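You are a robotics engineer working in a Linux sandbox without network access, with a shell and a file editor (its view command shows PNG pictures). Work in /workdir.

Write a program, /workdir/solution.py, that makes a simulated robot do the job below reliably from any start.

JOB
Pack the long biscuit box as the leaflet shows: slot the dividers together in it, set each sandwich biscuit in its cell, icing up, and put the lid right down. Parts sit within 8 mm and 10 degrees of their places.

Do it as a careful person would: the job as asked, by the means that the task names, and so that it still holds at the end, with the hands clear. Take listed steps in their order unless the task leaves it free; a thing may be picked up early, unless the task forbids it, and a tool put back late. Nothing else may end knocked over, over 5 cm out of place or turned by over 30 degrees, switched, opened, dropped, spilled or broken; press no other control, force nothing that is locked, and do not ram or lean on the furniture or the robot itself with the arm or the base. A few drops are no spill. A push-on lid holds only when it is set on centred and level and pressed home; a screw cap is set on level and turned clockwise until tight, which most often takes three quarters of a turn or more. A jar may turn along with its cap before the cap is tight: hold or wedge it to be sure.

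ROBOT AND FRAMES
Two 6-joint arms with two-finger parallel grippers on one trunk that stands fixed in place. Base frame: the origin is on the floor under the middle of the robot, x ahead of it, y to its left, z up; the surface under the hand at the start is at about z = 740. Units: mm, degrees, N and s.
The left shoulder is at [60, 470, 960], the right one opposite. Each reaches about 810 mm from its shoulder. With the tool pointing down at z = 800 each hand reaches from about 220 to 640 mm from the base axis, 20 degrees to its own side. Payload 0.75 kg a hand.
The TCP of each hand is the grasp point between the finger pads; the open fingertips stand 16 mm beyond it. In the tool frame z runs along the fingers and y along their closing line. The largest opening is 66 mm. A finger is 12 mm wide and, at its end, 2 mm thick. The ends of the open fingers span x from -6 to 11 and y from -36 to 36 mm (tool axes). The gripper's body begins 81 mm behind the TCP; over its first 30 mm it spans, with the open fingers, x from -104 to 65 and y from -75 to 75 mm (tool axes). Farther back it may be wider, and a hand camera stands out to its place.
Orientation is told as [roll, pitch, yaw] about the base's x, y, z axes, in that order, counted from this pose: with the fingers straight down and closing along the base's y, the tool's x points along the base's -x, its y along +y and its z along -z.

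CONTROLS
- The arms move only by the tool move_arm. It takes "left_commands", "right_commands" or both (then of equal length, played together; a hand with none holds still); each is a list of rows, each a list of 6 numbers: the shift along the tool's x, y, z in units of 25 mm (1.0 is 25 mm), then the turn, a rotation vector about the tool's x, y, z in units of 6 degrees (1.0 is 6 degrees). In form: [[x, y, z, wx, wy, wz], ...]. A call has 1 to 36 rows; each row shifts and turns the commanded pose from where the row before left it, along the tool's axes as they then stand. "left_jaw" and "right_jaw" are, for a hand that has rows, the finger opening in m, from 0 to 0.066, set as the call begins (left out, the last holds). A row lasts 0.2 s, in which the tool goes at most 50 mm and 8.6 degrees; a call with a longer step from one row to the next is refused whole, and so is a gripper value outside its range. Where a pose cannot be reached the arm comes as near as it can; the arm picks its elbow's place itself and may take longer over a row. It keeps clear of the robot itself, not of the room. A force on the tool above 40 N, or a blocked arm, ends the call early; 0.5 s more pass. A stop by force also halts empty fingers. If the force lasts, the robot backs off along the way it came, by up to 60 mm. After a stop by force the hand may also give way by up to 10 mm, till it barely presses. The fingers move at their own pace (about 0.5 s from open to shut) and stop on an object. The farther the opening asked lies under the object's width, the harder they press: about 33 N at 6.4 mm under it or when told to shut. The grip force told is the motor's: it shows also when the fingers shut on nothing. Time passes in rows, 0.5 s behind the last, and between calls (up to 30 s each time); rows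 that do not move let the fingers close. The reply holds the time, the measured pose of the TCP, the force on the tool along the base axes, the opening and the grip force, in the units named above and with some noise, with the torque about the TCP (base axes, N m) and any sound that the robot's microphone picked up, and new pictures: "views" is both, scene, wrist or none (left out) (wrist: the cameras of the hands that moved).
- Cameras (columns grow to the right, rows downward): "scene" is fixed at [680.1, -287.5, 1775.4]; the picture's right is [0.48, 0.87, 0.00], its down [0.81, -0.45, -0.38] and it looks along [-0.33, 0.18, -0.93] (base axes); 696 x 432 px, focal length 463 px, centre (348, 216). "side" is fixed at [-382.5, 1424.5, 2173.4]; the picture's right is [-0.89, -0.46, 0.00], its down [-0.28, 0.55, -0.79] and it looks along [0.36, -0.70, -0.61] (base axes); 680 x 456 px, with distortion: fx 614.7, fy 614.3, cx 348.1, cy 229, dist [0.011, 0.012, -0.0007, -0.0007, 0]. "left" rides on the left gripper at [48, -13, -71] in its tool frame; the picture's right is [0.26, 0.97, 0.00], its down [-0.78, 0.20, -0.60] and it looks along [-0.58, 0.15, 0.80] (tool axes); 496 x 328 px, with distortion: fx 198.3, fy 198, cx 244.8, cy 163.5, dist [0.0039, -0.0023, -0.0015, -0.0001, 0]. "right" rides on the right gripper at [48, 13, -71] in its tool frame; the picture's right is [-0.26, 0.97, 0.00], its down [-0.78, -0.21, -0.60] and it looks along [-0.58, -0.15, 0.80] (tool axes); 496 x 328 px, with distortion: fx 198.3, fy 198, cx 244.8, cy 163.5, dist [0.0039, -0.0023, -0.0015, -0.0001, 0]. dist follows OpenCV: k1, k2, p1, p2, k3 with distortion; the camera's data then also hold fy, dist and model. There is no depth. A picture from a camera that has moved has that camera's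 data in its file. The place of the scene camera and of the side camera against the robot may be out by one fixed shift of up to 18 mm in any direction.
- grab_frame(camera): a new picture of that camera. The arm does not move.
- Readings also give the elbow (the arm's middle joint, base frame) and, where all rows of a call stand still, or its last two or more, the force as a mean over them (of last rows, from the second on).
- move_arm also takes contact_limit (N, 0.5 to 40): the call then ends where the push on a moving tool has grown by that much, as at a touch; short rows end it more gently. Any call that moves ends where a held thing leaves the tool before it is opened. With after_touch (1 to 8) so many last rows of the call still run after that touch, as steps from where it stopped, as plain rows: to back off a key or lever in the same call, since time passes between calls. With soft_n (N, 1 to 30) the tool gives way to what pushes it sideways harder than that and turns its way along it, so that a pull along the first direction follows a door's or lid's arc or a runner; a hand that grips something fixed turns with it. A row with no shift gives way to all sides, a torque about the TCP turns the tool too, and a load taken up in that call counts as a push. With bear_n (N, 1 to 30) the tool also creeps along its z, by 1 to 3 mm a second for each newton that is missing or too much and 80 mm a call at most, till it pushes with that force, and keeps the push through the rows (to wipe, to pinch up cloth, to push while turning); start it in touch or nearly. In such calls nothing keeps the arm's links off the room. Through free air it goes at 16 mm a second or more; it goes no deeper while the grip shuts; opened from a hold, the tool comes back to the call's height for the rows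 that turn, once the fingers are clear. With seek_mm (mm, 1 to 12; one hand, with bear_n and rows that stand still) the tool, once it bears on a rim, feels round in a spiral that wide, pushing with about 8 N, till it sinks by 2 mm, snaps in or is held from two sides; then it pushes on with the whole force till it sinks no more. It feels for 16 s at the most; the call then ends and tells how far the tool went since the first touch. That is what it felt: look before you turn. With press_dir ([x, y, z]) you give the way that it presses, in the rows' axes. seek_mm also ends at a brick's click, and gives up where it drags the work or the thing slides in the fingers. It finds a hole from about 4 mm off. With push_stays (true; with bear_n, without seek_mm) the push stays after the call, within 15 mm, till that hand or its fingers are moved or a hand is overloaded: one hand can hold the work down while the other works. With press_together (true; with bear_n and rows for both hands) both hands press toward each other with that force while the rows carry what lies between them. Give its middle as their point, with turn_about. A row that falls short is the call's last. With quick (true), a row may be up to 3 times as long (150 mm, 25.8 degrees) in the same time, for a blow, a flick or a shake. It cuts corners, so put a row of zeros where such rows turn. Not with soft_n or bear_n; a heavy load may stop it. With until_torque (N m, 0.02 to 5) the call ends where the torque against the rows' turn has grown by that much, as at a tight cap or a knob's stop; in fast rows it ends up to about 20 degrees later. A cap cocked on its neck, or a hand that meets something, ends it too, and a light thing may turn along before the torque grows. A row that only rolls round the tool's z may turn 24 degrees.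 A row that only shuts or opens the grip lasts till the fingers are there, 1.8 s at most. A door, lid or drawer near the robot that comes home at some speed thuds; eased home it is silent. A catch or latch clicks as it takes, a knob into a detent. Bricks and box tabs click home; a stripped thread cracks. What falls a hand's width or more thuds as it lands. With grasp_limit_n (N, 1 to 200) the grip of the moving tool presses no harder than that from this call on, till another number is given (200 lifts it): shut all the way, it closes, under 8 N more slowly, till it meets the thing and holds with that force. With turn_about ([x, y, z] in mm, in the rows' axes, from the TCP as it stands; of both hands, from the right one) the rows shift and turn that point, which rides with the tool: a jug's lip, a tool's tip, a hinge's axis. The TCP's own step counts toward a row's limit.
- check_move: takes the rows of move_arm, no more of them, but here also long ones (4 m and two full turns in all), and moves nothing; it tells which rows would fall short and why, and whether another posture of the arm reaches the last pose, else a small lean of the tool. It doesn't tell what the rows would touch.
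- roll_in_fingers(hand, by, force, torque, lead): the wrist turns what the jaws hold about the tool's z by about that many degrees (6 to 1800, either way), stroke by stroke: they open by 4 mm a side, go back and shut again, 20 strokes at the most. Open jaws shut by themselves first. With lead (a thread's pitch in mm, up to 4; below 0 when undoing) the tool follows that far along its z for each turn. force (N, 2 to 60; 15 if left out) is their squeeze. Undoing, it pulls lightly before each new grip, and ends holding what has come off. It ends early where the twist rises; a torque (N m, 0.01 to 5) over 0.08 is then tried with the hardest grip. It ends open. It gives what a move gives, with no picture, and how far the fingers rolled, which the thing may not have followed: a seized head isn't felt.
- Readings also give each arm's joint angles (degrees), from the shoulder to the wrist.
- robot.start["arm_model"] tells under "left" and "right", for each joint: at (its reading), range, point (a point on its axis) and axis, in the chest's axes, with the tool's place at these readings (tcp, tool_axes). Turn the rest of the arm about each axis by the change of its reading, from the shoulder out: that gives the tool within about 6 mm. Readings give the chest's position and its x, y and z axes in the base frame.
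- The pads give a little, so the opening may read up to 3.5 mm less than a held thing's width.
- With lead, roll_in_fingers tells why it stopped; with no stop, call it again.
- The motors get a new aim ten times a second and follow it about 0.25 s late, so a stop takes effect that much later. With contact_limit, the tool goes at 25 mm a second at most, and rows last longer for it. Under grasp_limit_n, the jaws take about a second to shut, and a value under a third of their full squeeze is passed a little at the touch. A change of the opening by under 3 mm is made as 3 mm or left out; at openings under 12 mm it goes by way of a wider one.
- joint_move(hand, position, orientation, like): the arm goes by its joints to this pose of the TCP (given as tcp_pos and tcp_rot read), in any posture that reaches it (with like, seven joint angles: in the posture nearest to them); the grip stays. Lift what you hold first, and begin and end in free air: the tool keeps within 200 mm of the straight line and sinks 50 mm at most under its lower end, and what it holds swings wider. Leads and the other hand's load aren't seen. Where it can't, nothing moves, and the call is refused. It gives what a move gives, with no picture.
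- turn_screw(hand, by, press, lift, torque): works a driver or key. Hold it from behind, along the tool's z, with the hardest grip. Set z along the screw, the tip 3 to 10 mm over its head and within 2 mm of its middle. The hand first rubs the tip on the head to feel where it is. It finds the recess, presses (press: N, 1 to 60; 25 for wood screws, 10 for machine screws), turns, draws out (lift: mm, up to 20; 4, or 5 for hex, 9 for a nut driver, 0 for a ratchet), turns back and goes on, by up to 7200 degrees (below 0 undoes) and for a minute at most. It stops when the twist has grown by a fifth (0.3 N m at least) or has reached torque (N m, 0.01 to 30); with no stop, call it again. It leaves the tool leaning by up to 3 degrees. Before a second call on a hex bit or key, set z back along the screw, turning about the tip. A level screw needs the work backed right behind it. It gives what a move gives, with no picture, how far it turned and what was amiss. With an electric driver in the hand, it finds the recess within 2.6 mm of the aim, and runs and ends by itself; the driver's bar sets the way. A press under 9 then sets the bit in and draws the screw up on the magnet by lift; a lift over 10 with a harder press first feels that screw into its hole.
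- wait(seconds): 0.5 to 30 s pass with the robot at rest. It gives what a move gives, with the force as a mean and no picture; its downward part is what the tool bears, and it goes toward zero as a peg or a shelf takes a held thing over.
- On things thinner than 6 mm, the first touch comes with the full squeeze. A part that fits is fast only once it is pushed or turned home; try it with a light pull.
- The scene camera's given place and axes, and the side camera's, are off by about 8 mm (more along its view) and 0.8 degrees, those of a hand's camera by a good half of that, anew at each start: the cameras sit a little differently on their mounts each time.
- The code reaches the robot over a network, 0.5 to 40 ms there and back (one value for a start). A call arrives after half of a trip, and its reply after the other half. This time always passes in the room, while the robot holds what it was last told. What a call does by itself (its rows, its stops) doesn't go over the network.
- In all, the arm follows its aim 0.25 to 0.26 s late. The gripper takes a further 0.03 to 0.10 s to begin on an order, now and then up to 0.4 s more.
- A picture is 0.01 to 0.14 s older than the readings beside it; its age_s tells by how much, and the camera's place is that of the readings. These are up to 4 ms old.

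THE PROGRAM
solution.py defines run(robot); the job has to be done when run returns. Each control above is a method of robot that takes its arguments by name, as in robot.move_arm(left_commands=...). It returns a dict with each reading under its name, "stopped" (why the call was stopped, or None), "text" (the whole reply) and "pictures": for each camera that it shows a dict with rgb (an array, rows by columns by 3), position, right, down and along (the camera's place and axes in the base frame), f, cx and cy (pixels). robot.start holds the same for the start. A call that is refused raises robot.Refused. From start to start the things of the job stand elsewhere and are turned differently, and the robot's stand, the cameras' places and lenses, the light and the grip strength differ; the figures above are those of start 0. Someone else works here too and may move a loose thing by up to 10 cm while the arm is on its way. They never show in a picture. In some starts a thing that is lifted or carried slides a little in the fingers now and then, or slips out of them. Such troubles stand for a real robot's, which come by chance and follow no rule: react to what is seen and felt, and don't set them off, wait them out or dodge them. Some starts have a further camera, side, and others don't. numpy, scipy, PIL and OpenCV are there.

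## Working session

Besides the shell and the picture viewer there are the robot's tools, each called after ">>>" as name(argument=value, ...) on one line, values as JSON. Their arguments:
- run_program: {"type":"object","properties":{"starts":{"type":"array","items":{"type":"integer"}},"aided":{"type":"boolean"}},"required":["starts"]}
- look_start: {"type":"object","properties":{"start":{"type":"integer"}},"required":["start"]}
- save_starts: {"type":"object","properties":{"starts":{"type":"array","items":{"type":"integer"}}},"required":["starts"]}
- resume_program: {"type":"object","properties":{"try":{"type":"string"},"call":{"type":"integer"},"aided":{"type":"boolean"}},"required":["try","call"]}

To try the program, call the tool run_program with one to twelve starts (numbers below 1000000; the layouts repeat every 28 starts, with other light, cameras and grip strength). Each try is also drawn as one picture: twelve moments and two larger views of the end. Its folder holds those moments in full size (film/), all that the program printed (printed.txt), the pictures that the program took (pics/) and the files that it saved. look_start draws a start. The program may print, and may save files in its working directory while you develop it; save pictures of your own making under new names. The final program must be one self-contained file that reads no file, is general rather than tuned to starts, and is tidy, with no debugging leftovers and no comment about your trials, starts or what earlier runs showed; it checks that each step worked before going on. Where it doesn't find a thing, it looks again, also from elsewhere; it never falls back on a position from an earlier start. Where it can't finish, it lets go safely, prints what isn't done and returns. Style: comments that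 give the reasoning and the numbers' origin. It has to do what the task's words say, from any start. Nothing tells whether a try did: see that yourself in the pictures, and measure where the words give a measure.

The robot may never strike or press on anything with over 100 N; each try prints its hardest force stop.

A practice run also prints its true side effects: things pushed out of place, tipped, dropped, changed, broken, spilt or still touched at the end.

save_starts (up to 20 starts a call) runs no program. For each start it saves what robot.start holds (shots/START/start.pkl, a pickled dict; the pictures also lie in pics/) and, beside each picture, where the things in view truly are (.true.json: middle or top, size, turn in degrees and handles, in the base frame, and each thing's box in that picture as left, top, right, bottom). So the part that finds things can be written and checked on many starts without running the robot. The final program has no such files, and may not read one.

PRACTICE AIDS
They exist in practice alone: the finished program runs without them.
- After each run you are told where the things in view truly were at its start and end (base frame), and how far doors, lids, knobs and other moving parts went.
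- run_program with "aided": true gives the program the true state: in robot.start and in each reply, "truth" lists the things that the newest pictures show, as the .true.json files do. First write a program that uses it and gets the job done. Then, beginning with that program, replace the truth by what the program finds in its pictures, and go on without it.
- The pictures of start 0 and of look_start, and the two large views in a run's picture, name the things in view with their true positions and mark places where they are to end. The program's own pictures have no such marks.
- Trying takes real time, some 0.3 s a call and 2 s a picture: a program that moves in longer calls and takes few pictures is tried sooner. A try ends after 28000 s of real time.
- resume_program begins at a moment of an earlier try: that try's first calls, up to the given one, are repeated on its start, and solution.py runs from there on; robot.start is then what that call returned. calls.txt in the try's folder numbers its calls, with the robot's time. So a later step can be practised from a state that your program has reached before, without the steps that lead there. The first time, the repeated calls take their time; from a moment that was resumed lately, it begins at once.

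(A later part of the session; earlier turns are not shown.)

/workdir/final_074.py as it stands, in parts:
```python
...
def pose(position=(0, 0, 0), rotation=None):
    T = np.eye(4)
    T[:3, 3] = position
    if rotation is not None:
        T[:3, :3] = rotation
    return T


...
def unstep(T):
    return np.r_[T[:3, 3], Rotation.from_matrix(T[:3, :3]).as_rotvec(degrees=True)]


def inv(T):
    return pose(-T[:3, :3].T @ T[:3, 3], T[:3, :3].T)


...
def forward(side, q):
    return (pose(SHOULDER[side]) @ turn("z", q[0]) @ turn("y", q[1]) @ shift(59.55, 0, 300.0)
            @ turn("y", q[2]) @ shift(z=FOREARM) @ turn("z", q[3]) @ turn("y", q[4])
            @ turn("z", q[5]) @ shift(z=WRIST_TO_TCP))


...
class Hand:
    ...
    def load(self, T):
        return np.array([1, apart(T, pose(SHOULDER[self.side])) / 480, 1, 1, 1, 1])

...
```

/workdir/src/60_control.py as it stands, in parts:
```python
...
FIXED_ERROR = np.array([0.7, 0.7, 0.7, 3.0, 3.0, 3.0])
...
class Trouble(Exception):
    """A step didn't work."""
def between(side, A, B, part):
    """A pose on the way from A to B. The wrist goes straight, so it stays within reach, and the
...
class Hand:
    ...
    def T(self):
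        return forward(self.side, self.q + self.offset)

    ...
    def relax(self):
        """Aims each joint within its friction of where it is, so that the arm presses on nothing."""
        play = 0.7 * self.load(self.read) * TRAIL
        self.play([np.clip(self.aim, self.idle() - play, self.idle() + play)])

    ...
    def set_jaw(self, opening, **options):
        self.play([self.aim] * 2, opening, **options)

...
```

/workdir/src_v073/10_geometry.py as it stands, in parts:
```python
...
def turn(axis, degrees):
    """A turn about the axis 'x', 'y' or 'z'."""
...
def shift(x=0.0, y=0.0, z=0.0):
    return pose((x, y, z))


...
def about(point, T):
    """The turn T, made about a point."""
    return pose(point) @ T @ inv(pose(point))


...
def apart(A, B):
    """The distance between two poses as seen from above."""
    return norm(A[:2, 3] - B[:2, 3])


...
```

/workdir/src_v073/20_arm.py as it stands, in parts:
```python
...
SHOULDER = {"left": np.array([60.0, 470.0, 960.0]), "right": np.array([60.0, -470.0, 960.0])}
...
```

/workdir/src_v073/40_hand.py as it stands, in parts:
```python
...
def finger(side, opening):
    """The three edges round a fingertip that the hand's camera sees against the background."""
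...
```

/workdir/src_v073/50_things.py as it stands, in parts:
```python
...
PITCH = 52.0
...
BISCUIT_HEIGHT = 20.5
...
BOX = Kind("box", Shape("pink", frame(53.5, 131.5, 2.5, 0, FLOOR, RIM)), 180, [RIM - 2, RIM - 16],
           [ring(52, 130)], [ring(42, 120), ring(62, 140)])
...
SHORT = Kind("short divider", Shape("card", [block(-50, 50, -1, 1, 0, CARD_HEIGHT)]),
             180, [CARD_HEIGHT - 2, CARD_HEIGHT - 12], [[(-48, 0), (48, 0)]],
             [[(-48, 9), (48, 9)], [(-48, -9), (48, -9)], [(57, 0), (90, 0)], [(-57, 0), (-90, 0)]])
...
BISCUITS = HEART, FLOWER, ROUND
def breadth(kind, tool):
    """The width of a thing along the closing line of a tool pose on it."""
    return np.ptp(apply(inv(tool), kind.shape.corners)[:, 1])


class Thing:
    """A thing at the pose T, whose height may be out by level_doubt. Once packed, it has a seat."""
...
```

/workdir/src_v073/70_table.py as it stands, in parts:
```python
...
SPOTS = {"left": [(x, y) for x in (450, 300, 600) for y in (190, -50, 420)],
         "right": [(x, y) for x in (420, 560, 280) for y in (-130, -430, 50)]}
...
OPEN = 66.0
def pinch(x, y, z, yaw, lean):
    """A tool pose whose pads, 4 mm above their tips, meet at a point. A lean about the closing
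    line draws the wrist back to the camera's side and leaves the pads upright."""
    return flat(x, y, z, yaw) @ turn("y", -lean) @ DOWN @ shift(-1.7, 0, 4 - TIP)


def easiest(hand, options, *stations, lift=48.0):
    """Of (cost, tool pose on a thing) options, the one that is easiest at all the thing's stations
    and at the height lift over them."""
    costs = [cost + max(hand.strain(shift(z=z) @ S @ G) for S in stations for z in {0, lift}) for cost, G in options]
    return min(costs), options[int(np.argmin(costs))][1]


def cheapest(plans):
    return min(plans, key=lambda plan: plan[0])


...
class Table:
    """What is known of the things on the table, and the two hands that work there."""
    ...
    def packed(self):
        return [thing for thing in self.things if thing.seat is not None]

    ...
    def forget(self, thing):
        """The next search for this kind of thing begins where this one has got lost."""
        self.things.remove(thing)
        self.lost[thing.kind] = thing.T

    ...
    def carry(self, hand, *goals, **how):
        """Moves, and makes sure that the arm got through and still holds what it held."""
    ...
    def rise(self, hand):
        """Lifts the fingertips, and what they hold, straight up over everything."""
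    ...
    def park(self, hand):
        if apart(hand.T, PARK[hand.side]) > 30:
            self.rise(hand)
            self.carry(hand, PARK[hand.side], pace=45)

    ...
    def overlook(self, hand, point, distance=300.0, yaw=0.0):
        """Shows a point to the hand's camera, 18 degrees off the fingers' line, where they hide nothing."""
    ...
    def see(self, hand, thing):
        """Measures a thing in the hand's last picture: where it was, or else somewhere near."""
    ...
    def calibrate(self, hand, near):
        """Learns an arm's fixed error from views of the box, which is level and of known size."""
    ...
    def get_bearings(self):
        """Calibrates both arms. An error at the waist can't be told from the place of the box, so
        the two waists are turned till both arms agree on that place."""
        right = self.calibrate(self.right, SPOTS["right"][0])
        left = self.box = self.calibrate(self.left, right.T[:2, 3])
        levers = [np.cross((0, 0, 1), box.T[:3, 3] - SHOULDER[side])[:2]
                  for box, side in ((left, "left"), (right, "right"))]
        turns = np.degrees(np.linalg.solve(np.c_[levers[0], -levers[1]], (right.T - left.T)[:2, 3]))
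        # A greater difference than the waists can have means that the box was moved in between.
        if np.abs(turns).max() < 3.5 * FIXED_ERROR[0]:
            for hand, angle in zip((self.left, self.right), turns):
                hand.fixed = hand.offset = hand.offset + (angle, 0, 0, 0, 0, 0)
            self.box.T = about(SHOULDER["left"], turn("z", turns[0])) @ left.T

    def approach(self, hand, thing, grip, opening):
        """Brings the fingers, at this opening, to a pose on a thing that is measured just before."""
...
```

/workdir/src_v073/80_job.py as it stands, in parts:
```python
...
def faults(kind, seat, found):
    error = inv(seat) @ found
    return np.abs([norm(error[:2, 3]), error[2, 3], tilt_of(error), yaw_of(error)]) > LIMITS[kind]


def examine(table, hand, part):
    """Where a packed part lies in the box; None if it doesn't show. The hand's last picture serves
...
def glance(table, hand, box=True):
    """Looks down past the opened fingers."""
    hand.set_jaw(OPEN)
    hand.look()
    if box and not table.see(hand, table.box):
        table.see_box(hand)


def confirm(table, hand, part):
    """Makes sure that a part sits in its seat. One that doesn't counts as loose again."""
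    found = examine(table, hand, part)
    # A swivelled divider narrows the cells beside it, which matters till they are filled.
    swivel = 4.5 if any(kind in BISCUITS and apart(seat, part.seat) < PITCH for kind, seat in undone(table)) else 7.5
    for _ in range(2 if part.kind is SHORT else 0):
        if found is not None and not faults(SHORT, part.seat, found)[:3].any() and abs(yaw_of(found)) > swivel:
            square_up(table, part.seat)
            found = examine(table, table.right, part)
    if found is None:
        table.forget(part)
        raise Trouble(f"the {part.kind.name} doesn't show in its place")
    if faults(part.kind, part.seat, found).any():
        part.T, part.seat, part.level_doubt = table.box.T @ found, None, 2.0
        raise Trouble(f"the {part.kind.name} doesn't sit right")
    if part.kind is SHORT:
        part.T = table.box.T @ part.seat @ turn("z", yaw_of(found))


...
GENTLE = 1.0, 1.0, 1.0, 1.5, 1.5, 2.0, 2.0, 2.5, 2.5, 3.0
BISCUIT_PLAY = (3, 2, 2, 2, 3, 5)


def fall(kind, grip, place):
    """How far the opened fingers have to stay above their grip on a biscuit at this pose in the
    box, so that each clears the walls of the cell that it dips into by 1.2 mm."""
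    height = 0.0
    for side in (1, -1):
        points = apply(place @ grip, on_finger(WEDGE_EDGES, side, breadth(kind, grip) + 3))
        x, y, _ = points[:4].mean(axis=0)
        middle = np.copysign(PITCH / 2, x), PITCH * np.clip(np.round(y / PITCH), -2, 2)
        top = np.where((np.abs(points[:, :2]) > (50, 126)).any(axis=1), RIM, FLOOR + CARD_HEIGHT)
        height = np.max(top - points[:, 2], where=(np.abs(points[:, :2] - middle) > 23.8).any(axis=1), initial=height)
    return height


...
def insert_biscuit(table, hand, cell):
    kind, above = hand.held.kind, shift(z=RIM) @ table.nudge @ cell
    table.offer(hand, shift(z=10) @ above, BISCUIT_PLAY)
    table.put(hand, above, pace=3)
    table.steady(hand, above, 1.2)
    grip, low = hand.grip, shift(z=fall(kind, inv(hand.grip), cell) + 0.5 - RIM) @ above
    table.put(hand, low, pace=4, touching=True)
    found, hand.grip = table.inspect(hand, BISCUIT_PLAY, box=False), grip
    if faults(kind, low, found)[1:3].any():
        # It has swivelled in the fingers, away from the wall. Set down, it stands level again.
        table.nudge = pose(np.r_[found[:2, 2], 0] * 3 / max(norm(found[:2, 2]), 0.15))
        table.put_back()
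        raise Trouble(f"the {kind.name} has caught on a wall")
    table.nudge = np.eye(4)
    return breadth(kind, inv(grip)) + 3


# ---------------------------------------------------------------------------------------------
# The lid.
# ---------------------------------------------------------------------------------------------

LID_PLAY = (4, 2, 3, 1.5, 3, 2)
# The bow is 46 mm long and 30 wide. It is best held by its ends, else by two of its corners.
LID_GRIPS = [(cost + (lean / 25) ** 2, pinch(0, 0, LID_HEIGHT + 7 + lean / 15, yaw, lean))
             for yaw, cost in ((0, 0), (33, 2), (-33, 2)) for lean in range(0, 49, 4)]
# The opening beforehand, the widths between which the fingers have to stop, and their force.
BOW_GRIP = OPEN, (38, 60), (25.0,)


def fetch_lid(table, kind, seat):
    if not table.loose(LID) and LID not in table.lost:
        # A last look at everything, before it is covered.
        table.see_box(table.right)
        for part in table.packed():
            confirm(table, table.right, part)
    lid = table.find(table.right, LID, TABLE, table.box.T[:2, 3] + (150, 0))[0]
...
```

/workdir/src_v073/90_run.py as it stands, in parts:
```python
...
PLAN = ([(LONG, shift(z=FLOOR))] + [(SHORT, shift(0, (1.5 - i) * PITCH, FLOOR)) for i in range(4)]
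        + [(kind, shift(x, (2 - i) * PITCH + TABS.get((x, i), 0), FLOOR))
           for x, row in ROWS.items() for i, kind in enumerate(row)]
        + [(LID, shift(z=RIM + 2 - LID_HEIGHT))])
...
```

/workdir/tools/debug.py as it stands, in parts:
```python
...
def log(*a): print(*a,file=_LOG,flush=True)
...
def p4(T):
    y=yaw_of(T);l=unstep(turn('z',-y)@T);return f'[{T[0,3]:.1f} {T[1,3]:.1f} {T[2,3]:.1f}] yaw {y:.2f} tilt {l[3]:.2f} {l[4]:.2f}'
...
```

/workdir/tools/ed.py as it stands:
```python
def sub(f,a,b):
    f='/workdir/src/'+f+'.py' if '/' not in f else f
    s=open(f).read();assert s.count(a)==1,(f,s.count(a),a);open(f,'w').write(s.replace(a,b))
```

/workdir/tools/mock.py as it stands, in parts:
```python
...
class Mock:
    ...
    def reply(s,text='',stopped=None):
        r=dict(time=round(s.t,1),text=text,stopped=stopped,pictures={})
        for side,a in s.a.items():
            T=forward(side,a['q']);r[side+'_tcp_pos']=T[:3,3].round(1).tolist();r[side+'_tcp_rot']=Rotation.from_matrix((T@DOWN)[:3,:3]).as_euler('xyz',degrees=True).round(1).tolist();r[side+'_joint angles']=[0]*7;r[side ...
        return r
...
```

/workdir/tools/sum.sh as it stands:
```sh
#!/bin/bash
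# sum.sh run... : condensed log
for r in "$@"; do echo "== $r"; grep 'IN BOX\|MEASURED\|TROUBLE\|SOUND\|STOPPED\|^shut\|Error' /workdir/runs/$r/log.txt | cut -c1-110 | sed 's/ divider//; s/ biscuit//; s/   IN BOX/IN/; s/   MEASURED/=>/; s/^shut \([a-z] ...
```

>>> run_program(starts=[279,280])

```text
start 279: the program ran to its end; ended at 1326 s after 806 calls; force stops 0; side effects: none; picture: runs/084_start279/film.png
truly, at the start (base frame, mm): long biscuit box middle [361.0, -107.0, 757.0], turned -93.0 degrees; long divider middle [342.0, -412.0, 759.0], turned -89.0 degrees; short divider middle [471.0, -334.0, 759.0], turned 1.0 degrees; short divider middle [472.0, -384.0, 759.0], turned 1.0 degrees; short divider middle [473.0, -434.0, 759.0], turned 1.0 degrees; short divider middle [474.0, -484.0, 759.0], turned 1.0 degrees; heart sandwich biscuit middle [385.0, 103.0, 754.0], turned -87.0 degrees; flower sandwich biscuit middle [311.0, 231.0, 754.0], turned -87.0 degrees; round sandwich biscuit middle [513.0, 176.0, 754.0], turned -87.0 degrees; heart sandwich biscuit middle [377.0, 235.0, 754.0], turned -87.0 degrees; flower sandwich biscuit middle [451.0, 106.0, 754.0], turned -87.0 degrees; flower sandwich biscuit middle [315.0, 165.0, 754.0], turned -87.0 degrees; heart sandwich biscuit middle [443.0, 238.0, 754.0], turned -87.0 degrees; round sandwich biscuit middle [516.0, 110.0, 754.0], turned -87.0 degrees; flower sandwich biscuit middle [381.0, 169.0, 754.0], turned -87.0 degrees; heart sandwich biscuit middle [319.0, 99.0, 754.0], turned -87.0 degrees
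truly, at the end (base frame, mm): long biscuit box middle [367.0, -97.0, 757.0], turned -94.0 degrees; long divider middle [368.0, -96.0, 757.0], turned -94.0 degrees; short divider middle [366.0, -122.0, 757.0], turned -4.0 degrees; short divider middle [362.0, -174.0, 757.0], turned -3.0 degrees; short divider middle [370.0, -70.0, 757.0], turned -4.0 degrees; short divider middle [373.0, -19.0, 757.0], turned -5.0 degrees; heart sandwich biscuit middle [385.0, -150.0, 754.0], turned -93.0 degrees; flower sandwich biscuit middle [385.0, -201.0, 754.0], turned -92.0 degrees; round sandwich biscuit middle [342.0, -95.0, 754.0], turned -96.0 degrees; heart sandwich biscuit middle [332.0, -197.0, 754.0], turned -93.0 degrees; flower sandwich biscuit middle [395.0, -46.0, 754.0], turned -95.0 degrees; flower sandwich biscuit middle [347.0, 7.0, 754.0], turned -94.0 degrees; heart sandwich biscuit middle [342.0, -42.0, 754.0], turned -93.0 degrees; round sandwich biscuit middle [394.0, -99.0, 754.0], turned -94.0 degrees; flower sandwich biscuit middle [336.0, -146.0, 754.0], turned -94.0 degrees; heart sandwich biscuit middle [398.0, 5.0, 754.0], turned -93.0 degrees
Trouble: the heart isn't where it was.
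Trouble: the heart isn't where it was.
Trouble: the heart has been moved.
Trouble: the heart isn't where it was.
Trouble: the heart has been moved.
Trouble: the flower isn't where it was.
Trouble: the box isn't where it was.
Trouble: the flower isn't where it was.
Trouble: the box isn't where it was.
Trouble: the heart has been moved.
The box is packed and its lid is down.

start 280: the program ran to its end; ended at 1025 s after 609 calls; force stops 0; side effects: none; picture: runs/084_start280/film.png
truly, at the start (base frame, mm): long biscuit box middle [369.0, -132.0, 757.0], turned -98.0 degrees; long divider middle [331.0, -439.0, 759.0], turned -90.0 degrees; short divider middle [460.0, -364.0, 759.0], turned 0.0 degrees; short divider middle [461.0, -414.0, 759.0], turned 0.0 degrees; short divider middle [461.0, -464.0, 759.0], turned 0.0 degrees; short divider middle [461.0, -514.0, 759.0], turned 0.0 degrees; heart sandwich biscuit middle [370.0, 106.0, 754.0], turned -93.0 degrees; flower sandwich biscuit middle [311.0, 242.0, 754.0], turned -93.0 degrees; round sandwich biscuit middle [505.0, 165.0, 754.0], turned -93.0 degrees; heart sandwich biscuit middle [377.0, 238.0, 754.0], turned -93.0 degrees; flower sandwich biscuit middle [436.0, 103.0, 754.0], turned -93.0 degrees; flower sandwich biscuit middle [308.0, 176.0, 754.0], turned -93.0 degrees; heart sandwich biscuit middle [443.0, 234.0, 754.0], turned -93.0 degrees; round sandwich biscuit middle [502.0, 99.0, 754.0], turned -93.0 degrees; flower sandwich biscuit middle [374.0, 172.0, 754.0], turned -93.0 degrees; heart sandwich biscuit middle [304.0, 110.0, 754.0], turned -93.0 degrees
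truly, at the end (base frame, mm): long biscuit box middle [373.0, -121.0, 757.0], turned -98.0 degrees; long divider middle [374.0, -121.0, 757.0], turned -98.0 degrees; short divider middle [363.0, -198.0, 757.0], turned -8.0 degrees; short divider middle [371.0, -146.0, 757.0], turned -8.0 degrees; short divider middle [378.0, -95.0, 757.0], turned -8.0 degrees; short divider middle [385.0, -44.0, 757.0], turned -15.0 degrees; heart sandwich biscuit middle [392.0, -177.0, 754.0], turned -99.0 degrees; flower sandwich biscuit middle [383.0, -228.0, 754.0], turned -98.0 degrees; round sandwich biscuit middle [401.0, -125.0, 754.0], turned -98.0 degrees; heart sandwich biscuit middle [354.0, -65.0, 754.0], turned -98.0 degrees; flower sandwich biscuit middle [340.0, -168.0, 754.0], turned -98.0 degrees; flower sandwich biscuit middle [362.0, -16.0, 754.0], turned -99.0 degrees; heart sandwich biscuit middle [332.0, -220.0, 754.0], turned -98.0 degrees; round sandwich biscuit middle [349.0, -117.0, 754.0], turned -98.0 degrees; flower sandwich biscuit middle [405.0, -73.0, 754.0], turned -98.0 degrees; heart sandwich biscuit middle [412.0, -24.0, 754.0], turned -97.0 degrees
The box is packed and its lid is down.
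```

```bash
cd /workdir && cp final_074.py solution.py
```

```text
(no output)
```

```bash
cd /workdir && for d in runs/083_start2{71,75,79,82} runs/084*; do stat -c '%y %n' $d/film.png $d/solution.py | cut -c12-19,36-; done; nproc; uptime; grep -n 'look\|->\|TROUBLE' runs/084_start279/log.txt | head -50 | cut -c1-150; echo ...; grep -n '\->\|TROUBLE' runs/084_start279/log.txt | sed -n '55,125p' | cut -c1-125 | sed 's/ tilt[^o]*off/ off/; s/      -> //'
```

```text
00:00:00 runs/083_start271/film.png
15:25:14 runs/083_start271/solution.py
00:00:00 runs/083_start275/film.png
15:25:02 runs/083_start275/solution.py
00:00:00 runs/083_start279/film.png
15:25:14 runs/083_start279/solution.py
00:00:00 runs/083_start282/film.png
15:24:50 runs/083_start282/solution.py
00:00:00 runs/084_start279/film.png
16:49:42 runs/084_start279/solution.py
00:00:00 runs/084_start280/film.png
16:49:42 runs/084_start280/solution.py
2
 17:10:22 up 1 day,  9:30,  0 users,  load average: 0.08, 0.09, 0.06
2:look 1 right t=6.5 open 66.0 sq 0.1 [376.3 -131.9 932.9] yaw -0.10 tilt -0.20 0.30
10:look 2 right t=11.6 open 66.0 sq 0.1 [394.4 -165.7 934.5] yaw 55.20 tilt -0.10 -0.10
18:look 3 right t=17.7 open 66.0 sq 0.2 [386.1 -102.5 934.2] yaw -40.00 tilt -0.10 -0.00
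20:look 4 right t=21.6 open 66.0 sq 0.0 [374.6 -128.9 935.7] yaw -0.20 tilt 0.00 0.10
28:look 5 right t=25.1 open 66.0 sq 0.0 [480.1 -129.1 923.7] yaw 0.20 tilt -0.00 -9.90
33:look 6 right t=29.0 open 66.0 sq 0.1 [236.3 -127.9 936.5] yaw -0.30 tilt 0.20 -0.20
35:      -> box [375.7 -124.5 740.0] yaw -5.65 tilt 0.00 0.00 off [ 0.31 -0.08 -0.04 -4.92 -0.81 -0.25]
37:look 7 right t=32.1 open 66.0 sq 0.1 [351.8 -125.3 902.7] yaw 0.23 tilt -0.15 -0.31
39:      -> box [375.7 -119.4 740.0] yaw -4.12 tilt 0.00 0.00 off [ 0.23  0.07 -0.17 -4.93 -1.01 -1.9 ]
41:look 8 right t=35.1 open 66.0 sq 0.0 [368.0 -52.7 875.1] yaw -30.12 tilt -0.11 0.24
43:      -> box [375.9 -119.1 740.0] yaw -4.19 tilt 0.00 0.00 off [ 0.22  0.13 -0.21 -4.8  -1.18 -1.86]
45:look 9 right t=39.5 open 66.0 sq 0.2 [362.4 -188.0 875.2] yaw 45.27 tilt 0.01 -0.20
47:      -> box [376.1 -119.1 740.0] yaw -4.21 tilt 0.00 0.00 off [ 0.22  0.03 -0.28 -5.31 -1.02 -1.62]
50:look 10 left t=46.3 open 66.0 sq 0.0 [277.0 -71.3 904.6] yaw -24.83 tilt 0.38 -19.60
52:      -> box [354.7 -105.6 740.0] yaw -1.12 tilt 0.00 0.00 off [-0.03 -0.3  -0.13 -0.6   2.1   0.71]
54:look 11 left t=49.2 open 66.0 sq 0.0 [295.9 -71.5 885.9] yaw -30.24 tilt 0.30 -19.99
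56:      -> box [354.6 -106.2 740.0] yaw -1.42 tilt 0.00 0.00 off [-0.03 -0.32 -0.1  -0.56  2.12  0.97]
58:look 12 left t=51.6 open 66.0 sq 0.1 [334.0 -24.6 868.7] yaw -45.19 tilt -0.20 -9.93
60:      -> box [352.7 -109.8 740.0] yaw -3.12 tilt 0.00 0.00 off [-0.16 -0.38  0.1  -0.52  1.56  2.33]
62:look 13 left t=54.2 open 66.0 sq 0.1 [306.1 -124.2 853.8] yaw -44.71 tilt -0.06 -29.60
64:      -> box [352.6 -109.3 740.0] yaw -2.95 tilt 0.00 0.00 off [-0.01 -0.51  0.18 -1.11  1.67  2.54]
67:look 14 right t=60.7 open 66.0 sq 0.0 [281.6 -423.7 936.6] yaw -20.23 tilt 0.20 -0.17
69:      -> long divider [351.8 -425.3 746.0] yaw -0.02 tilt 0.00 0.00 off [ 0.22 -0.03 -0.33 -5.36 -1.26 -1.62]
71:look 15 right t=67.8 open 66.0 sq 0.0 [351.2 -523.8 791.9] yaw 89.90 tilt 0.32 0.14
73:      -> long divider [348.7 -420.2 746.0] yaw -0.23 tilt 0.00 0.00 off [ 0.22 -0.02 -0.34 -5.07 -1.25 -1.6 ]
81:look 16 right t=88.3 open 1.0 sq 23.0 [346.0 -219.1 852.1] yaw 85.75 tilt 0.23 0.65
85:      -> box [374.6 -118.6 740.0] yaw -3.89 tilt 0.00 0.00 off [ 0.26 -0.01 -0.27 -5.46 -1.02 -1.76]
88:look 17 right t=90.4 open 1.0 sq 23.0 [366.1 -225.4 853.2] yaw 84.44 tilt 0.14 0.27
92:      -> box [374.6 -119.3 740.0] yaw -3.91 tilt 0.00 0.00 off [ 0.25  0.01 -0.26 -5.6  -1.   -1.74]
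95:look 18 right t=92.6 open 1.0 sq 23.0 [369.0 -224.4 804.4] yaw 84.66 tilt -0.46 0.13
99:      -> box [375.0 -118.8 740.0] yaw -3.82 tilt 0.00 0.00 off [ 0.24  0.03 -0.26 -5.71 -1.03 -1.71]
103:look 19 right t=98.0 open 1.0 sq 23.7 [367.5 -216.0 790.4] yaw 86.12 tilt -0.28 4.24
107:      -> box [375.4 -117.4 740.0] yaw -3.76 tilt 0.00 0.00 off [ 0.24  0.06 -0.28 -5.53 -1.33 -1.67]
110:look 20 right t=101.6 open 1.0 sq 23.1 [367.8 -212.9 780.8] yaw 86.19 tilt -0.35 3.06
114:      -> box [375.6 -115.5 740.0] yaw -3.86 tilt 0.00 0.00 off [ 0.23  0.04 -0.29 -5.56 -1.33 -1.66]
118:look 21 right t=110.0 open 65.5 sq 0.0 [371.3 -213.8 789.2] yaw 86.29 tilt -0.86 0.59
120:      -> box [377.6 -114.7 740.1] yaw -3.40 tilt 0.00 0.00 off [ 0.24  0.06 -0.32 -5.95 -1.77 -1.71]
125:look 22 right t=114.9 open 65.5 sq 0.1 [428.1 -442.3 936.8] yaw -0.30 tilt 0.41 0.76
127:      -> short divider [480.2 -499.4 746.0] yaw -0.42 tilt 0.00 0.00 off [ 0.22 -0.02 -0.33 -5.33 -1.19 -1.61]
129:      -> short divider [480.3 -449.1 746.0] yaw -0.29 tilt 0.00 0.00 off [ 0.22 -0.02 -0.32 -5.3  -1.2  -1.59]
132:      -> short divider [481.8 -349.3 746.0] yaw 0.05 tilt 0.00 0.00 off [ 0.22 -0.02 -0.32 -5.3  -1.19 -1.57]
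134:look 23 right t=118.7 open 65.5 sq 0.1 [462.5 -498.6 793.7] yaw -0.06 tilt -0.04 -0.11
136:      -> short divider [481.5 -498.1 746.0] yaw 0.11 tilt 0.00 0.00 off [ 0.22 -0.13 -0.38 -5.34 -1.22 -1.59]
144:look 24 right t=139.1 open 1.0 sq 23.3 [361.4 -47.2 800.3] yaw 19.59 tilt -0.46 0.72
148:      -> box [376.0 -117.7 740.1] yaw -4.18 tilt 0.00 0.00 off [ 0.22  0.19 -0.2  -5.03 -1.01 -1.63]
153:look 25 right t=146.2 open 1.0 sq 22.7 [361.2 -37.6 781.6] yaw -4.36 tilt -0.28 0.30
157:      -> box [374.4 -118.8 740.1] yaw -3.98 tilt 0.00 0.00 off [ 0.22  0.22 -0.16 -5.01 -0.81 -1.63]
163:look 26 right t=158.7 open 65.5 sq 0.0 [360.8 -37.5 791.0] yaw -4.20 tilt 0.13 0.07
165:      -> box [374.3 -116.7 740.0] yaw -4.07 tilt 0.00 0.00 off [ 0.22  0.12 -0.22 -4.8  -0.94 -1.59]
172:look 27 right t=163.4 open 65.5 sq 0.1 [461.7 -450.3 794.7] yaw 0.33 tilt -0.55 0.04
...
362:box [377.9 -112.5 740.1] yaw -3.36 off [ 0.22  0.11 -0.23 -5.15 -1.01 -1.52]
373:box [377.5 -112.4 740.1] yaw -3.28 off [ 0.22  0.11 -0.22 -5.12 -0.9  -1.52]
386:flower [445.0 104.1 744.0] yaw 3.93 off [-0.02 -0.49  0.19 -1.04  1.71  2.58]
405:box [355.3 -102.3 740.1] yaw -2.78 off [-0.02 -0.46  0.2  -0.52  1.69  2.75]
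412:box [355.3 -102.7 740.1] yaw -2.38 off [-0.02 -0.51  0.2  -0.74  1.83  2.71]
427:box [356.1 -101.7 740.1] yaw -2.56 off [-0.01 -0.53  0.19 -0.58  1.88  2.78]
444:round biscuit [510.7 106.3 744.0] yaw 3.05 off [-0.01 -0.38  0.22 -1.    1.5   2.6 ]
456:box [356.3 -102.9 740.1] yaw -2.77 off [-0.01 -0.42  0.2  -0.53  1.43  2.78]
470:box [355.2 -103.3 740.1] yaw -2.20 off [-0.   -0.44  0.2  -0.84  1.55  2.65]
489:box [355.6 -101.2 740.1] yaw -2.55 off [-0.01 -0.46  0.2  -0.63  1.71  2.72]
499:TROUBLE the heart isn't where it was
504:heart [377.7 98.5 743.3] yaw 4.71 off [-0.01 -0.62  0.11 -0.94  1.65  2.6 ]
510:heart [407.4 91.8 743.6] yaw 1.86 off [ 0.23  0.11 -0.23 -5.24 -0.98 -1.48]
514:heart [406.3 92.1 744.4] yaw 1.18 off [ 0.23  0.17 -0.23 -5.19 -1.19 -1.48]
515:TROUBLE the heart has been moved
519:heart [406.9 92.0 744.6] yaw 1.72 off [ 0.23  0.17 -0.23 -5.25 -1.25 -1.49]
532:box [376.2 -111.6 740.1] yaw -3.26 off [ 0.26  0.01 -0.24 -5.18 -0.82 -1.64]
539:box [376.2 -111.2 740.2] yaw -3.18 off [ 0.25  0.09 -0.23 -5.3  -1.07 -1.67]
550:box [376.7 -111.1 740.2] yaw -3.11 off [ 0.24  0.06 -0.25 -5.37 -1.08 -1.68]
572:flower [305.7 227.9 744.0] yaw 3.44 off [-0.01 -0.54  0.19 -1.15  1.63  2.54]
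589:TROUBLE the flower isn't where it was
594:flower [301.2 -26.0 743.4] yaw 28.72 off [ 0.22 -0.09 -0.35 -5.45 -1.1  -1.62]
598:flower [298.3 -25.7 743.2] yaw -31.27 off [ 0.22 -0.05 -0.33 -5.52 -1.07 -1.62]
609:box [380.6 -109.6 740.2] yaw -4.94 off [ 0.22  0.17 -0.25 -4.87 -1.57 -1.66]
624:box [381.3 -111.4 740.1] yaw -4.87 off [ 0.23 -0.06 -0.32 -5.18 -1.06 -1.65]
637:flower [308.8 163.2 744.0] yaw 4.30 off [-0.01 -0.52  0.2  -1.09  1.76  2.55]
660:box [356.7 -105.3 740.2] yaw -3.52 off [-0.01 -0.39  0.2  -0.97  1.18  2.45]
661:TROUBLE the box isn't where it was
669:box [358.7 -103.3 740.2] yaw -4.22 off [-0.01 -0.36  0.21 -0.37  1.2   2.57]
683:box [360.4 -103.2 740.1] yaw -4.69 off [-0.01 -0.55  0.12  0.08  1.34  2.67]
695:heart [438.7 235.0 744.0] yaw 1.15 off [-0.01 -0.55  0.18 -0.88  1.76  2.58]
710:box [359.2 -99.9 740.1] yaw -4.49 off [-0.01 -0.55  0.18 -0.06  1.93  2.82]
725:box [360.8 -100.7 740.2] yaw -5.51 off [-0.01 -0.41  0.17 -0.13  1.22  2.77]
739:box [359.3 -99.4 740.2] yaw -4.58 off [-0.01 -0.51  0.18 -0.71  1.67  2.63]
755:box [359.6 -98.4 740.2] yaw -4.55 off [-0.01 -0.57  0.18 -0.63  1.96  2.72]
764:round biscuit [506.9 173.7 744.0] yaw 3.12 off [-0.01 -0.43  0.23 -0.87  1.75  2.65]
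776:box [360.3 -101.5 740.2] yaw -4.39 off [-0.   -0.37  0.17 -0.67  1.    2.53]
793:box [360.3 -100.9 740.2] yaw -4.34 off [-0.   -0.39  0.19 -0.72  1.24  2.57]
810:flower [373.3 164.1 744.1] yaw 3.44 off [-0.01 -0.47  0.18 -1.2   1.46  2.54]
829:TROUBLE the flower isn't where it was
834:flower [291.0 -23.9 743.2] yaw 28.80 off [ 0.22 -0.14 -0.39 -5.47 -1.13 -1.62]
838:flower [283.5 -25.0 742.7] yaw 29.29 off [ 0.21 -0.06 -0.34 -5.17 -1.06 -1.61]
855:box [382.0 -107.5 740.3] yaw -5.79 off [ 0.26  0.12 -0.24 -4.7  -1.43 -1.64]
856:TROUBLE the box isn't where it was
863:flower [284.2 -25.9 743.8] yaw 31.59 off [ 0.23 -0.12 -0.37 -5.22 -1.19 -1.6 ]
873:box [382.8 -107.1 740.3] yaw -5.69 off [ 0.22  0.1  -0.29 -4.85 -1.54 -1.61]
886:box [382.2 -108.5 740.3] yaw -5.55 off [ 0.22  0.14 -0.25 -5.06 -1.33 -1.6 ]
904:heart [370.3 230.9 744.0] yaw 3.88 off [-0.01 -0.42  0.23 -1.18  1.61  2.55]
921:heart [294.8 -29.8 740.0] yaw 28.10 off [ 0.23  0.13 -0.22 -5.16 -0.93 -1.63]
925:heart [294.7 -30.5 740.0] yaw 27.40 off [ 0.23  0.17 -0.19 -5.25 -0.87 -1.63]
926:TROUBLE the heart has been moved
930:heart [294.3 -30.6 740.1] yaw 27.41 off [ 0.23  0.2  -0.17 -5.23 -0.82 -1.63]
941:box [382.7 -110.3 740.3] yaw -5.56 off [ 0.22  0.06 -0.3  -5.11 -1.33 -1.62]
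953:box [382.9 -110.1 740.4] yaw -5.49 off [ 0.22  0.12 -0.28 -5.2  -1.52 -1.63]
965:box [384.4 -109.1 740.4] yaw -5.69 off [ 0.22  0.15 -0.25 -5.15 -1.48 -1.61]
1022:lid [536.4 -128.8 740.0] yaw 3.75 off [ 0.22  0.09 -0.24 -4.99 -1.07 -1.62]
1026:lid [536.3 -128.3 740.0] yaw 3.79 off [ 0.22  0.08 -0.25 -5.15 -1.05 -1.61]
1038:box [384.5 -110.0 740.4] yaw -5.51 off [ 0.22  0.13 -0.25 -5.21 -1.25 -1.57]
1045:box [384.1 -109.9 740.5] yaw -5.21 off [ 0.22  0.19 -0.22 -5.38 -1.27 -1.58]
```

```bash
cd /workdir && cat src/40_hand.py; python3 - <<'EOF'
import pickle,numpy as np,sys
np.set_printoptions(suppress=True,precision=2,linewidth=200)
sys.path.insert(0,'.')
from final_074 import *
import json
for r in ('084_start279','084_start280'):
    D=pickle.load(open(f'runs/{r}/dbg.pkl','rb'))
    for side in ('right','left'):
        L=[l for l in D['looks'] if l['side']==side]
        p=L[0]['picture'];v=pose(p['position'],np.c_[p['right'],p['down'],p['along']])
        given=inv(forward(side,L[0]['q']))@v
        print(r,side,'mount-given',unstep(inv(given)@L[-1]['mount']))
EOF
```

```text
# ---------------------------------------------------------------------------------------------
# The hand. Its finger was triangulated in the hand's camera at several openings: a wedge with a
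# knuckle behind it. y counts outward from half the opening.
# ---------------------------------------------------------------------------------------------

TIP = 18.7
WEDGE = np.array([(x, y, z) for xs, ys, z in (((-3.4, 6.7), (0.15, 1.35), TIP),
                                              ((-19.9, 16.8), (4.45, 21.9), -30.0))
                  for x in xs for y in ys])
WEDGE_EDGES = np.vstack([WEDGE[:4] + part * (WEDGE[4:] - WEDGE[:4]) for part in np.linspace(0, 0.7, 35)])
KNUCKLE = np.array([(x, y, z) for x, z in ((14.4, -29.4), (24.3, -42.3), (26.3, -49), (14.8, -66.5),
                                           (-21, -30), (-21, -75)) for y in (5.1, 26.1)])


def on_finger(points, side, opening):
    return (np.asarray(points) + (0, opening / 2, 0)) * (1, side, 1)


def finger(side, opening):
    """The three edges round a fingertip that the hand's camera sees against the background."""
    wedge = on_finger(WEDGE, side, opening)
    points, tangents = [], []
    for a, b, parts in ((0, 4, np.linspace(0.03, 0.6, 16)), (3, 7, np.linspace(0.03, 0.5, 16)),
                        (0, 2, np.linspace(0.25, 0.75, 4))):
        points += [wedge[a] + (wedge[b] - wedge[a]) * part for part in parts]
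        tangents += [(wedge[b] - wedge[a]) / norm(wedge[b] - wedge[a])] * len(parts)
    return Contour("dark", wedge, np.array(points), np.array(tangents), wedge.mean(axis=0))


def hide_fingers(view, mount, opening):
    """Marks the pixels that the hand's own fingers cover."""
    mask = np.zeros(view.rgb.shape[:2], np.uint8)
    for piece, side in itertools.product((WEDGE, KNUCKLE), (1, -1)):
        corners = apply(inv(mount), on_finger(piece, side, opening))
        corners[:, 2] = np.maximum(corners[:, 2], 3.0)
        cv2.fillConvexPoly(mask, cv2.convexHull((view.project(corners) * 8).astype(np.int32)), 1, shift=3)
    view.hidden = cv2.dilate(mask, np.ones((3, 3), np.uint8)).astype(np.float32)


def find_mount(view, nominal, opening):
    """The camera's true pose in the tool's frame, from where the fingers show, and how well they fit.

    The mount is out by some 4 mm and half a degree, so the search starts from several places.
    """
    view.hidden[:] = 0
    fingers = [finger(side, opening) for side in (1, -1)]
    fits = [fit_outline(view, lambda x: [(f, inv(nominal @ step(x))) for f in fingers],
                        [4, 4, 5, 0.4, 0.4, 0.4], reaches=(12, 8, 4, 2, 2), start=start + (0, 0, 0, 0))
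            for start in ((0, 0), (5, 0), (-5, 0), (0, 5), (0, -5))]
    best = max(fits, key=lambda fit: fit.matched)
    return nominal @ step(best.x), best.share

084_start279 right mount-given [-5.91 -0.42  5.68  0.04 -0.26  0.32]
084_start279 left mount-given [ 0.19 -1.93 -0.13  0.03  0.04 -0.05]
084_start280 right mount-given [ 2.42 -1.44  8.31  0.06 -0.01  0.13]
084_start280 left mount-given [-3.13 -3.78 -2.45  0.06 -0.05 -0.19]
```

```bash
cd /workdir && sed -n '/^2[5-9][0-9] \|^3[0-2][0-9] /p' runs/083_start280/calls.txt | awk '{printf "%s:%s:%s ", $1,$2,substr($4,1,1)}'; echo; cat runs/083_start280/pics/310_left.json | tr -d ' \n'; echo; python3 - <<'EOF'
import cv2,numpy as np
ims=[]
for n in ('303_left','310_left','315_left','317_left','326_right','328_right'):
    im=cv2.imread(f'/workdir/runs/083_start280/pics/{n}.png')[::-1,::-1]
    im=(255*(im/255)**.6).astype(np.uint8)[130:328,130:380]
    im=cv2.resize(im,None,fx=1.9,fy=1.9,interpolation=cv2.INTER_CUBIC);cv2.putText(im,n,(4,14),0,.5,(0,255,255),1);ims.append(im)
cv2.imwrite('/workdir/v/a.png',np.vstack([np.hstack(ims[:3]),np.hstack(ims[3:])]))
EOF
tools/sum.sh 084_start280 | grep -A3 -B3 round | cut -c1-90 | head -30
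```

```text
250:413.9:w 251:414.9:w 252:416.0:m 253:419.2:m 254:420.7:w 255:421.7:w 256:422.8:w 257:424.9:m 258:428.5:m 259:429.2:m 260:430.8:m 261:431.5:m 262:433.4:m 263:435.6:m 264:437.5:m 265:439.9:m 266:441.6:m 267:442.4:m 268:443.1:m 269:444.1:m 270:445.4:m 271:447.4:m 272:448.1:m 273:450.7:m 274:451.5:m 275:453.4:m 276:454.2:m 277:456.3:m 278:457.1:m 279:458.2:j 280:461.7:m 281:464.3:m 282:465.0:m 283:466.6:m 284:467.3:m 285:469.3:m 286:472.0:m 287:474.1:m 288:476.1:m 289:477.4:j 290:479.9:m 291:480.6:m 292:482.0:m 293:482.8:m 294:485.1:m 295:487.1:m 296:488.6:m 297:489.3:j 298:490.9:m 299:491.6:m 300:493.4:m 301:495.3:m 302:497.5:m 303:499.0:m 304:499.7:j 305:500.9:m 306:501.6:m 307:503.5:m 308:505.6:m 309:507.1:m 310:507.9:j 311:509.0:m 312:509.7:m 313:511.5:m 314:513.5:m 315:515.4:m 316:517.6:m 317:519.7:m 318:521.9:m 319:523.2:m 320:525.8:m 
{"position":[363.4,-54.2,810.2],"right":[0.8701,0.4634,-0.1676],"down":[0.2605,-0.1439,0.9547],"along":[0.4183,-0.8744,-0.2459],"f":198.3,"cx":244.8,"cy":163.5,"fy":198.0,"dist":[0.0039,-0.0023,-0.0015,-0.0001,0],"model":"radial","age_s":0.094}
=> short [-0.0 -1.2 0.5] -0.61 0.61 -0.13
shut l 31.3 3.4
shut r 30.8 3.4
IN round [23.0 0.6 49.2] 0.31 -3.64 2.65
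=> round [1.6 0.7 0.4] 0.35 -0.89 1.02
=> short [-0.9 0.3 -0.3] 0.20 -0.01 0.07
=> short [-0.7 0.2 -0.1] -0.15 0.03 -0.02
shut r 30.0 3.6
--
=> short [0.1 0.6 0.0] -5.99 -0.20 -0.08
=> short [0.2 0.2 0.0] 0.61 0.01 -0.08
shut l 31.6 3.8
IN round [-27.8 2.4 47.0] -0.29 1.40 2.05
=> round [-0.5 0.0 0.6] 0.05 -0.30 1.44
=> short [0.0 0.1 0.1] -0.09 -0.03 -0.01
=> short [-0.1 0.1 -0.1] -0.09 0.06 -0.01
shut l 30.2 3.7
--
=> flower [-1.0 -2.2 -0.5] 1.29 3.02 1.15
=> flower [-0.1 0.2 -0.6] 0.36 2.01 0.45
=> flower [-1.4 -0.9 -0.3] 0.32 0.23 0.29
=> round [2.3 -0.4 0.4] -0.03 1.05 0.72
=> round [0.8 -0.6 -0.7] -0.72 1.23 0.44
=> heart [1.0 -1.4 0.2] -0.32 1.40 0.37
=> flower [-0.4 -1.1 0.7] -1.52 -0.34 -0.07
=> heart [-0.3 -3.2 -0.8] 1.61 0.24 0.23
```

View /workdir/v/a.png

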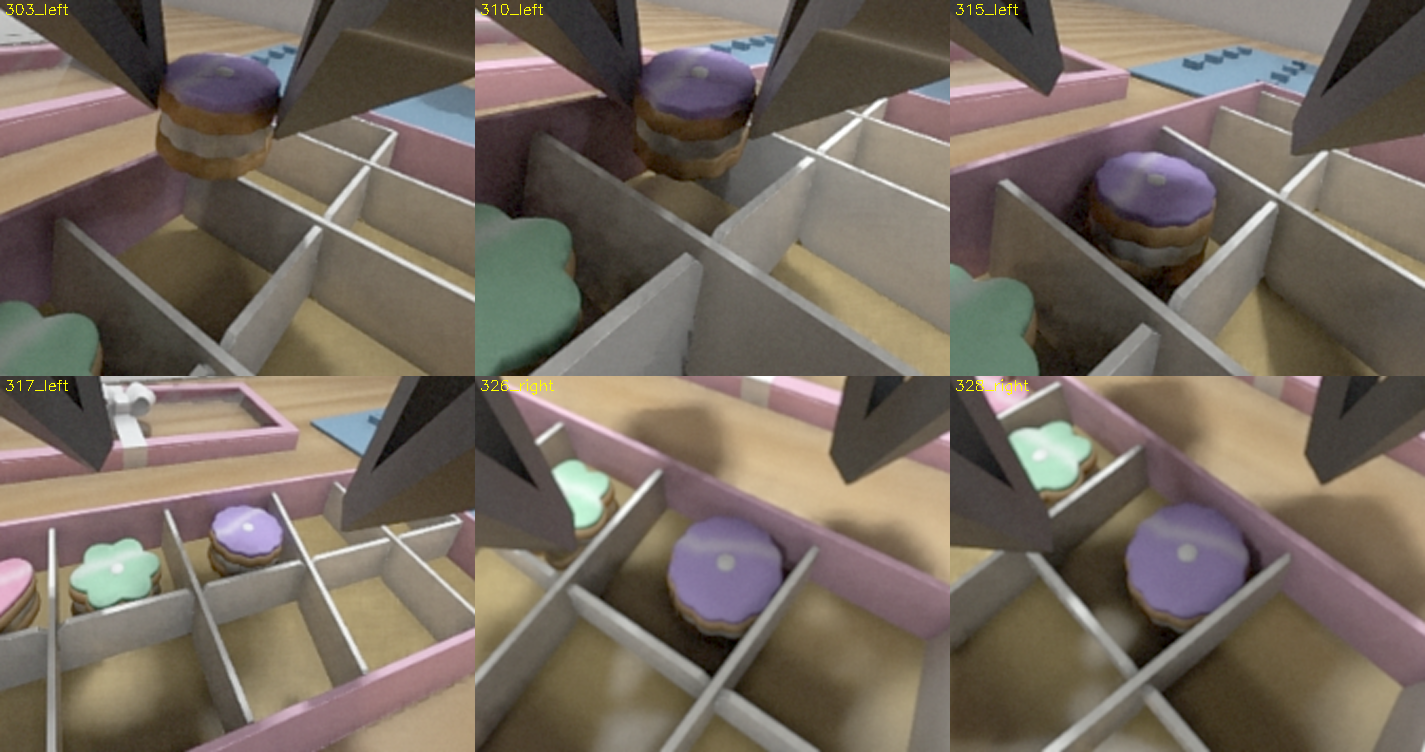

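```bash
cd /workdir && cp -r src src_v074 && cat tools/ed.py && python3 - <<'EOF'
exec(open('/workdir/tools/ed.py').read())
sub('70_table','''        right = self.calibrate(self.right, SPOTS["right"][0])
        left = self.box = self.calibrate(self.left, right.T[:2, 3])
''','''        right = self.calibrate(self.right, SPOTS["right"][0])
        left = self.calibrate(self.left, right.T[:2, 3])
        # That holds only if the box has stayed put in between, so the right arm looks once more.
        before = right.T
        self.things.clear()
        if not (any(self.overlook(self.right, before[:3, 3], 230, yaw) and self.see(self.right, right)
                    for yaw in (0, 40, -40)) and apart(before, right.T) < 10):
            raise Trouble("the box hasn't stayed put")
''')
sub('70_table','''        # A greater difference than the waists can have means that the box was moved in between.
        if np.abs(turns).max() < 3.5 * FIXED_ERROR[0]:
            for hand, angle in zip((self.left, self.right), turns):
                hand.fixed = hand.offset = hand.offset + (angle, 0, 0, 0, 0, 0)
            self.box.T = about(SHOULDER["left"], turn("z", turns[0])) @ left.T
''','''        for hand, angle in zip((self.left, self.right), turns):
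            hand.fixed, hand.offset = (error + (angle, 0, 0, 0, 0, 0) for error in (hand.fixed, hand.offset))
        self.box = Thing(BOX, about(SHOULDER["left"], turn("z", turns[0])) @ left.T)
        self.things.append(self.box)
''')
sub('80_job','''    if found is None:
        table.forget(part)
''','''    for press in PRESSES if part.kind in BISCUITS else ():
        if found is not None and not faults(part.kind, part.seat, found)[1:].any() and apart(found, part.seat) > 7:
            draw_biscuit(table, part, found, press)
            found = examine(table, table.worker(), part)
    if found is None:
        table.forget(part)
''')
sub('80_job','''def fall(kind, grip, place):''','''def fall(kind, grip, place):''')
sub('80_job','''BISCUIT_PLAY = (3, 2, 2, 2, 3, 5)
''','''BISCUIT_PLAY = (3, 2, 2, 2, 3, 5)
# How far (mm) the fingertips are aimed under a biscuit's top to draw it along. The arm gives 1 mm a newton.
PRESSES = 2.0, 3.0, 4.0
''')
sub('80_job','''    return breadth(kind, inv(grip)) + 3

''','''    return breadth(kind, inv(grip)) + 3


def draw_biscuit(table, biscuit, found, press):
    """A biscuit in a corner of its cell leaves no room for a finger. So both fingertips press
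    lightly on its top, where they cling better than it does to the floor, and draw it to the middle."""
    biscuit.T = table.box.T @ found
    options = [((lean / 10) ** 2, pinch(0, 0, BISCUIT_HEIGHT + 5 + lean / 12, yaw, lean))
               for yaw in range(0, 360, 30) for lean in range(0, 29, 7)]
    _, above, hand = cheapest((*easiest(hand, options, biscuit.T), hand) for hand in table.hands)
    table.approach(hand, biscuit, above, 14.0)
    pressing = shift(z=-1 - press) @ biscuit.T @ above
    way = table.box.T[:3, :3] @ (biscuit.seat - found)[:3, 3] * (1, 1, 0)
    table.carry(hand, pressing, pose(way) @ pressing, pace=1.5, touching=True)
    hand.relax()
    table.rise(hand)
    biscuit.T = table.box.T @ biscuit.seat
    glance(table, hand)
    return hand

''')
sub('80_job','''            draw_biscuit(table, part, found, press)
            found = examine(table, table.worker(), part)
''','''            found = examine(table, draw_biscuit(table, part, found, press), part)
''')
EOF
grep -n "def apart" -A4 src/10_geometry.py
cat > tools/x_draw.py <<'EOF'

def run(robot):
    table=Table(robot)
    for h in table.hands:
        h.set_jaw(OPEN)
    table.get_bearings()
    for kind,seat in PLAN[:8]:
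        t=Thing(kind,table.box.T@seat);t.seat=seat;table.things.append(t)
    part=t
    def show(tag,hand,part):
        f=examine(table,hand,part);print(tag,None if f is None else p4(inv(part.seat)@f),round(hand.reply['time']));return f
    table.overlook(table.right,part.T[:3,3],200);table.see(table.right,table.box)
    _d=draw_biscuit
    def d(table,b,found,press):
        print('draw',b.kind.name,p4(inv(b.seat)@found),press);return _d(table,b,found,press)
    globals()['draw_biscuit']=d
    try:
        confirm(table,table.right,part)
        for c in table.packed():
            if c.kind is SHORT and apart(c.seat,part.seat)<PITCH: confirm(table,table.right,c)
        show('after',table.right,part)
        for b in table.packed()[5:7]:
            f=show('was',table.right,b);seat=b.seat
            b.seat=shift(-4,4)@seat;h=d(table,b,f,2.0);b.seat=seat
            f=show('pushed',h,b);h=d(table,b,f,3.0);show('back',h,b)
    except Trouble as t: print('TROUBLE',t)
    table.park(table.right);table.park(table.left)
    pickle.dump(DBG,open('dbg.pkl','wb'))
EOF
tools/build.sh src/*.py tools/debug.py tools/x_draw.py
python3 - <<'EOF'
import glob,re,numpy as np
R=[]
for f in glob.glob('/workdir/runs/0[678]*/log.txt'):
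    if int(f.split('/')[-2][:3])<66: continue
    L=open(f).read().split('\n');lean=None
    for i,l in enumerate(L):
        m=re.match(r'look \d+ (\w+) .* tilt (\S+) (\S+)',l)
        if m: last=np.hypot(float(m[2]),float(m[3]))
        m=re.match(r'   LOW (heart|flower|round biscuit)',l)
        if m: lean=last;k=m[1]
        m=re.match(r'   MEASURED (heart|flower|round biscuit) \[(\S+) (\S+) (\S+)\]',l)
        if m and lean is not None: R.append((lean,np.hypot(float(m[2]),float(m[3])),k[0]=='r'));lean=None
R=np.array(R)
for lo,hi in ((0,10),(10,17),(17,24),(24,31),(31,45)):
    for r in (0,1):
        a=R[(R[:,0]>=lo)&(R[:,0]<hi)&(R[:,2]==r),1]
        if len(a): print(lo,hi,'round' if r else 'other',len(a),np.percentile(a,[50,90,99,100]).round(1))
EOF
```

```text
def sub(f,a,b):
    f='/workdir/src/'+f+'.py' if '/' not in f else f
    s=open(f).read();assert s.count(a)==1,(f,s.count(a),a);open(f,'w').write(s.replace(a,b))
90:def apart(A, B):
91-    """The distance between two poses as seen from above."""
92-    return norm(A[:2, 3] - B[:2, 3])
93-
94-
1807 solution.py
0 10 other 255 [1.5 2.7 4.1 4.8]
0 10 round 24 [1.  1.9 2.4 2.5]
10 17 other 51 [1.7 3.  4.4 5.3]
10 17 round 12 [1.3 2.1 2.4 2.4]
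17 24 other 62 [1.4 2.6 3.5 3.9]
17 24 round 20 [2.  2.9 3.8 4. ]
24 31 other 30 [1.1 2.3 2.9 2.9]
24 31 round 21 [2.3 3.4 3.9 4. ]
31 45 other 7 [2.5 4.3 4.8 4.8]
31 45 round 25 [1.5 3.  4.2 4.5]
```

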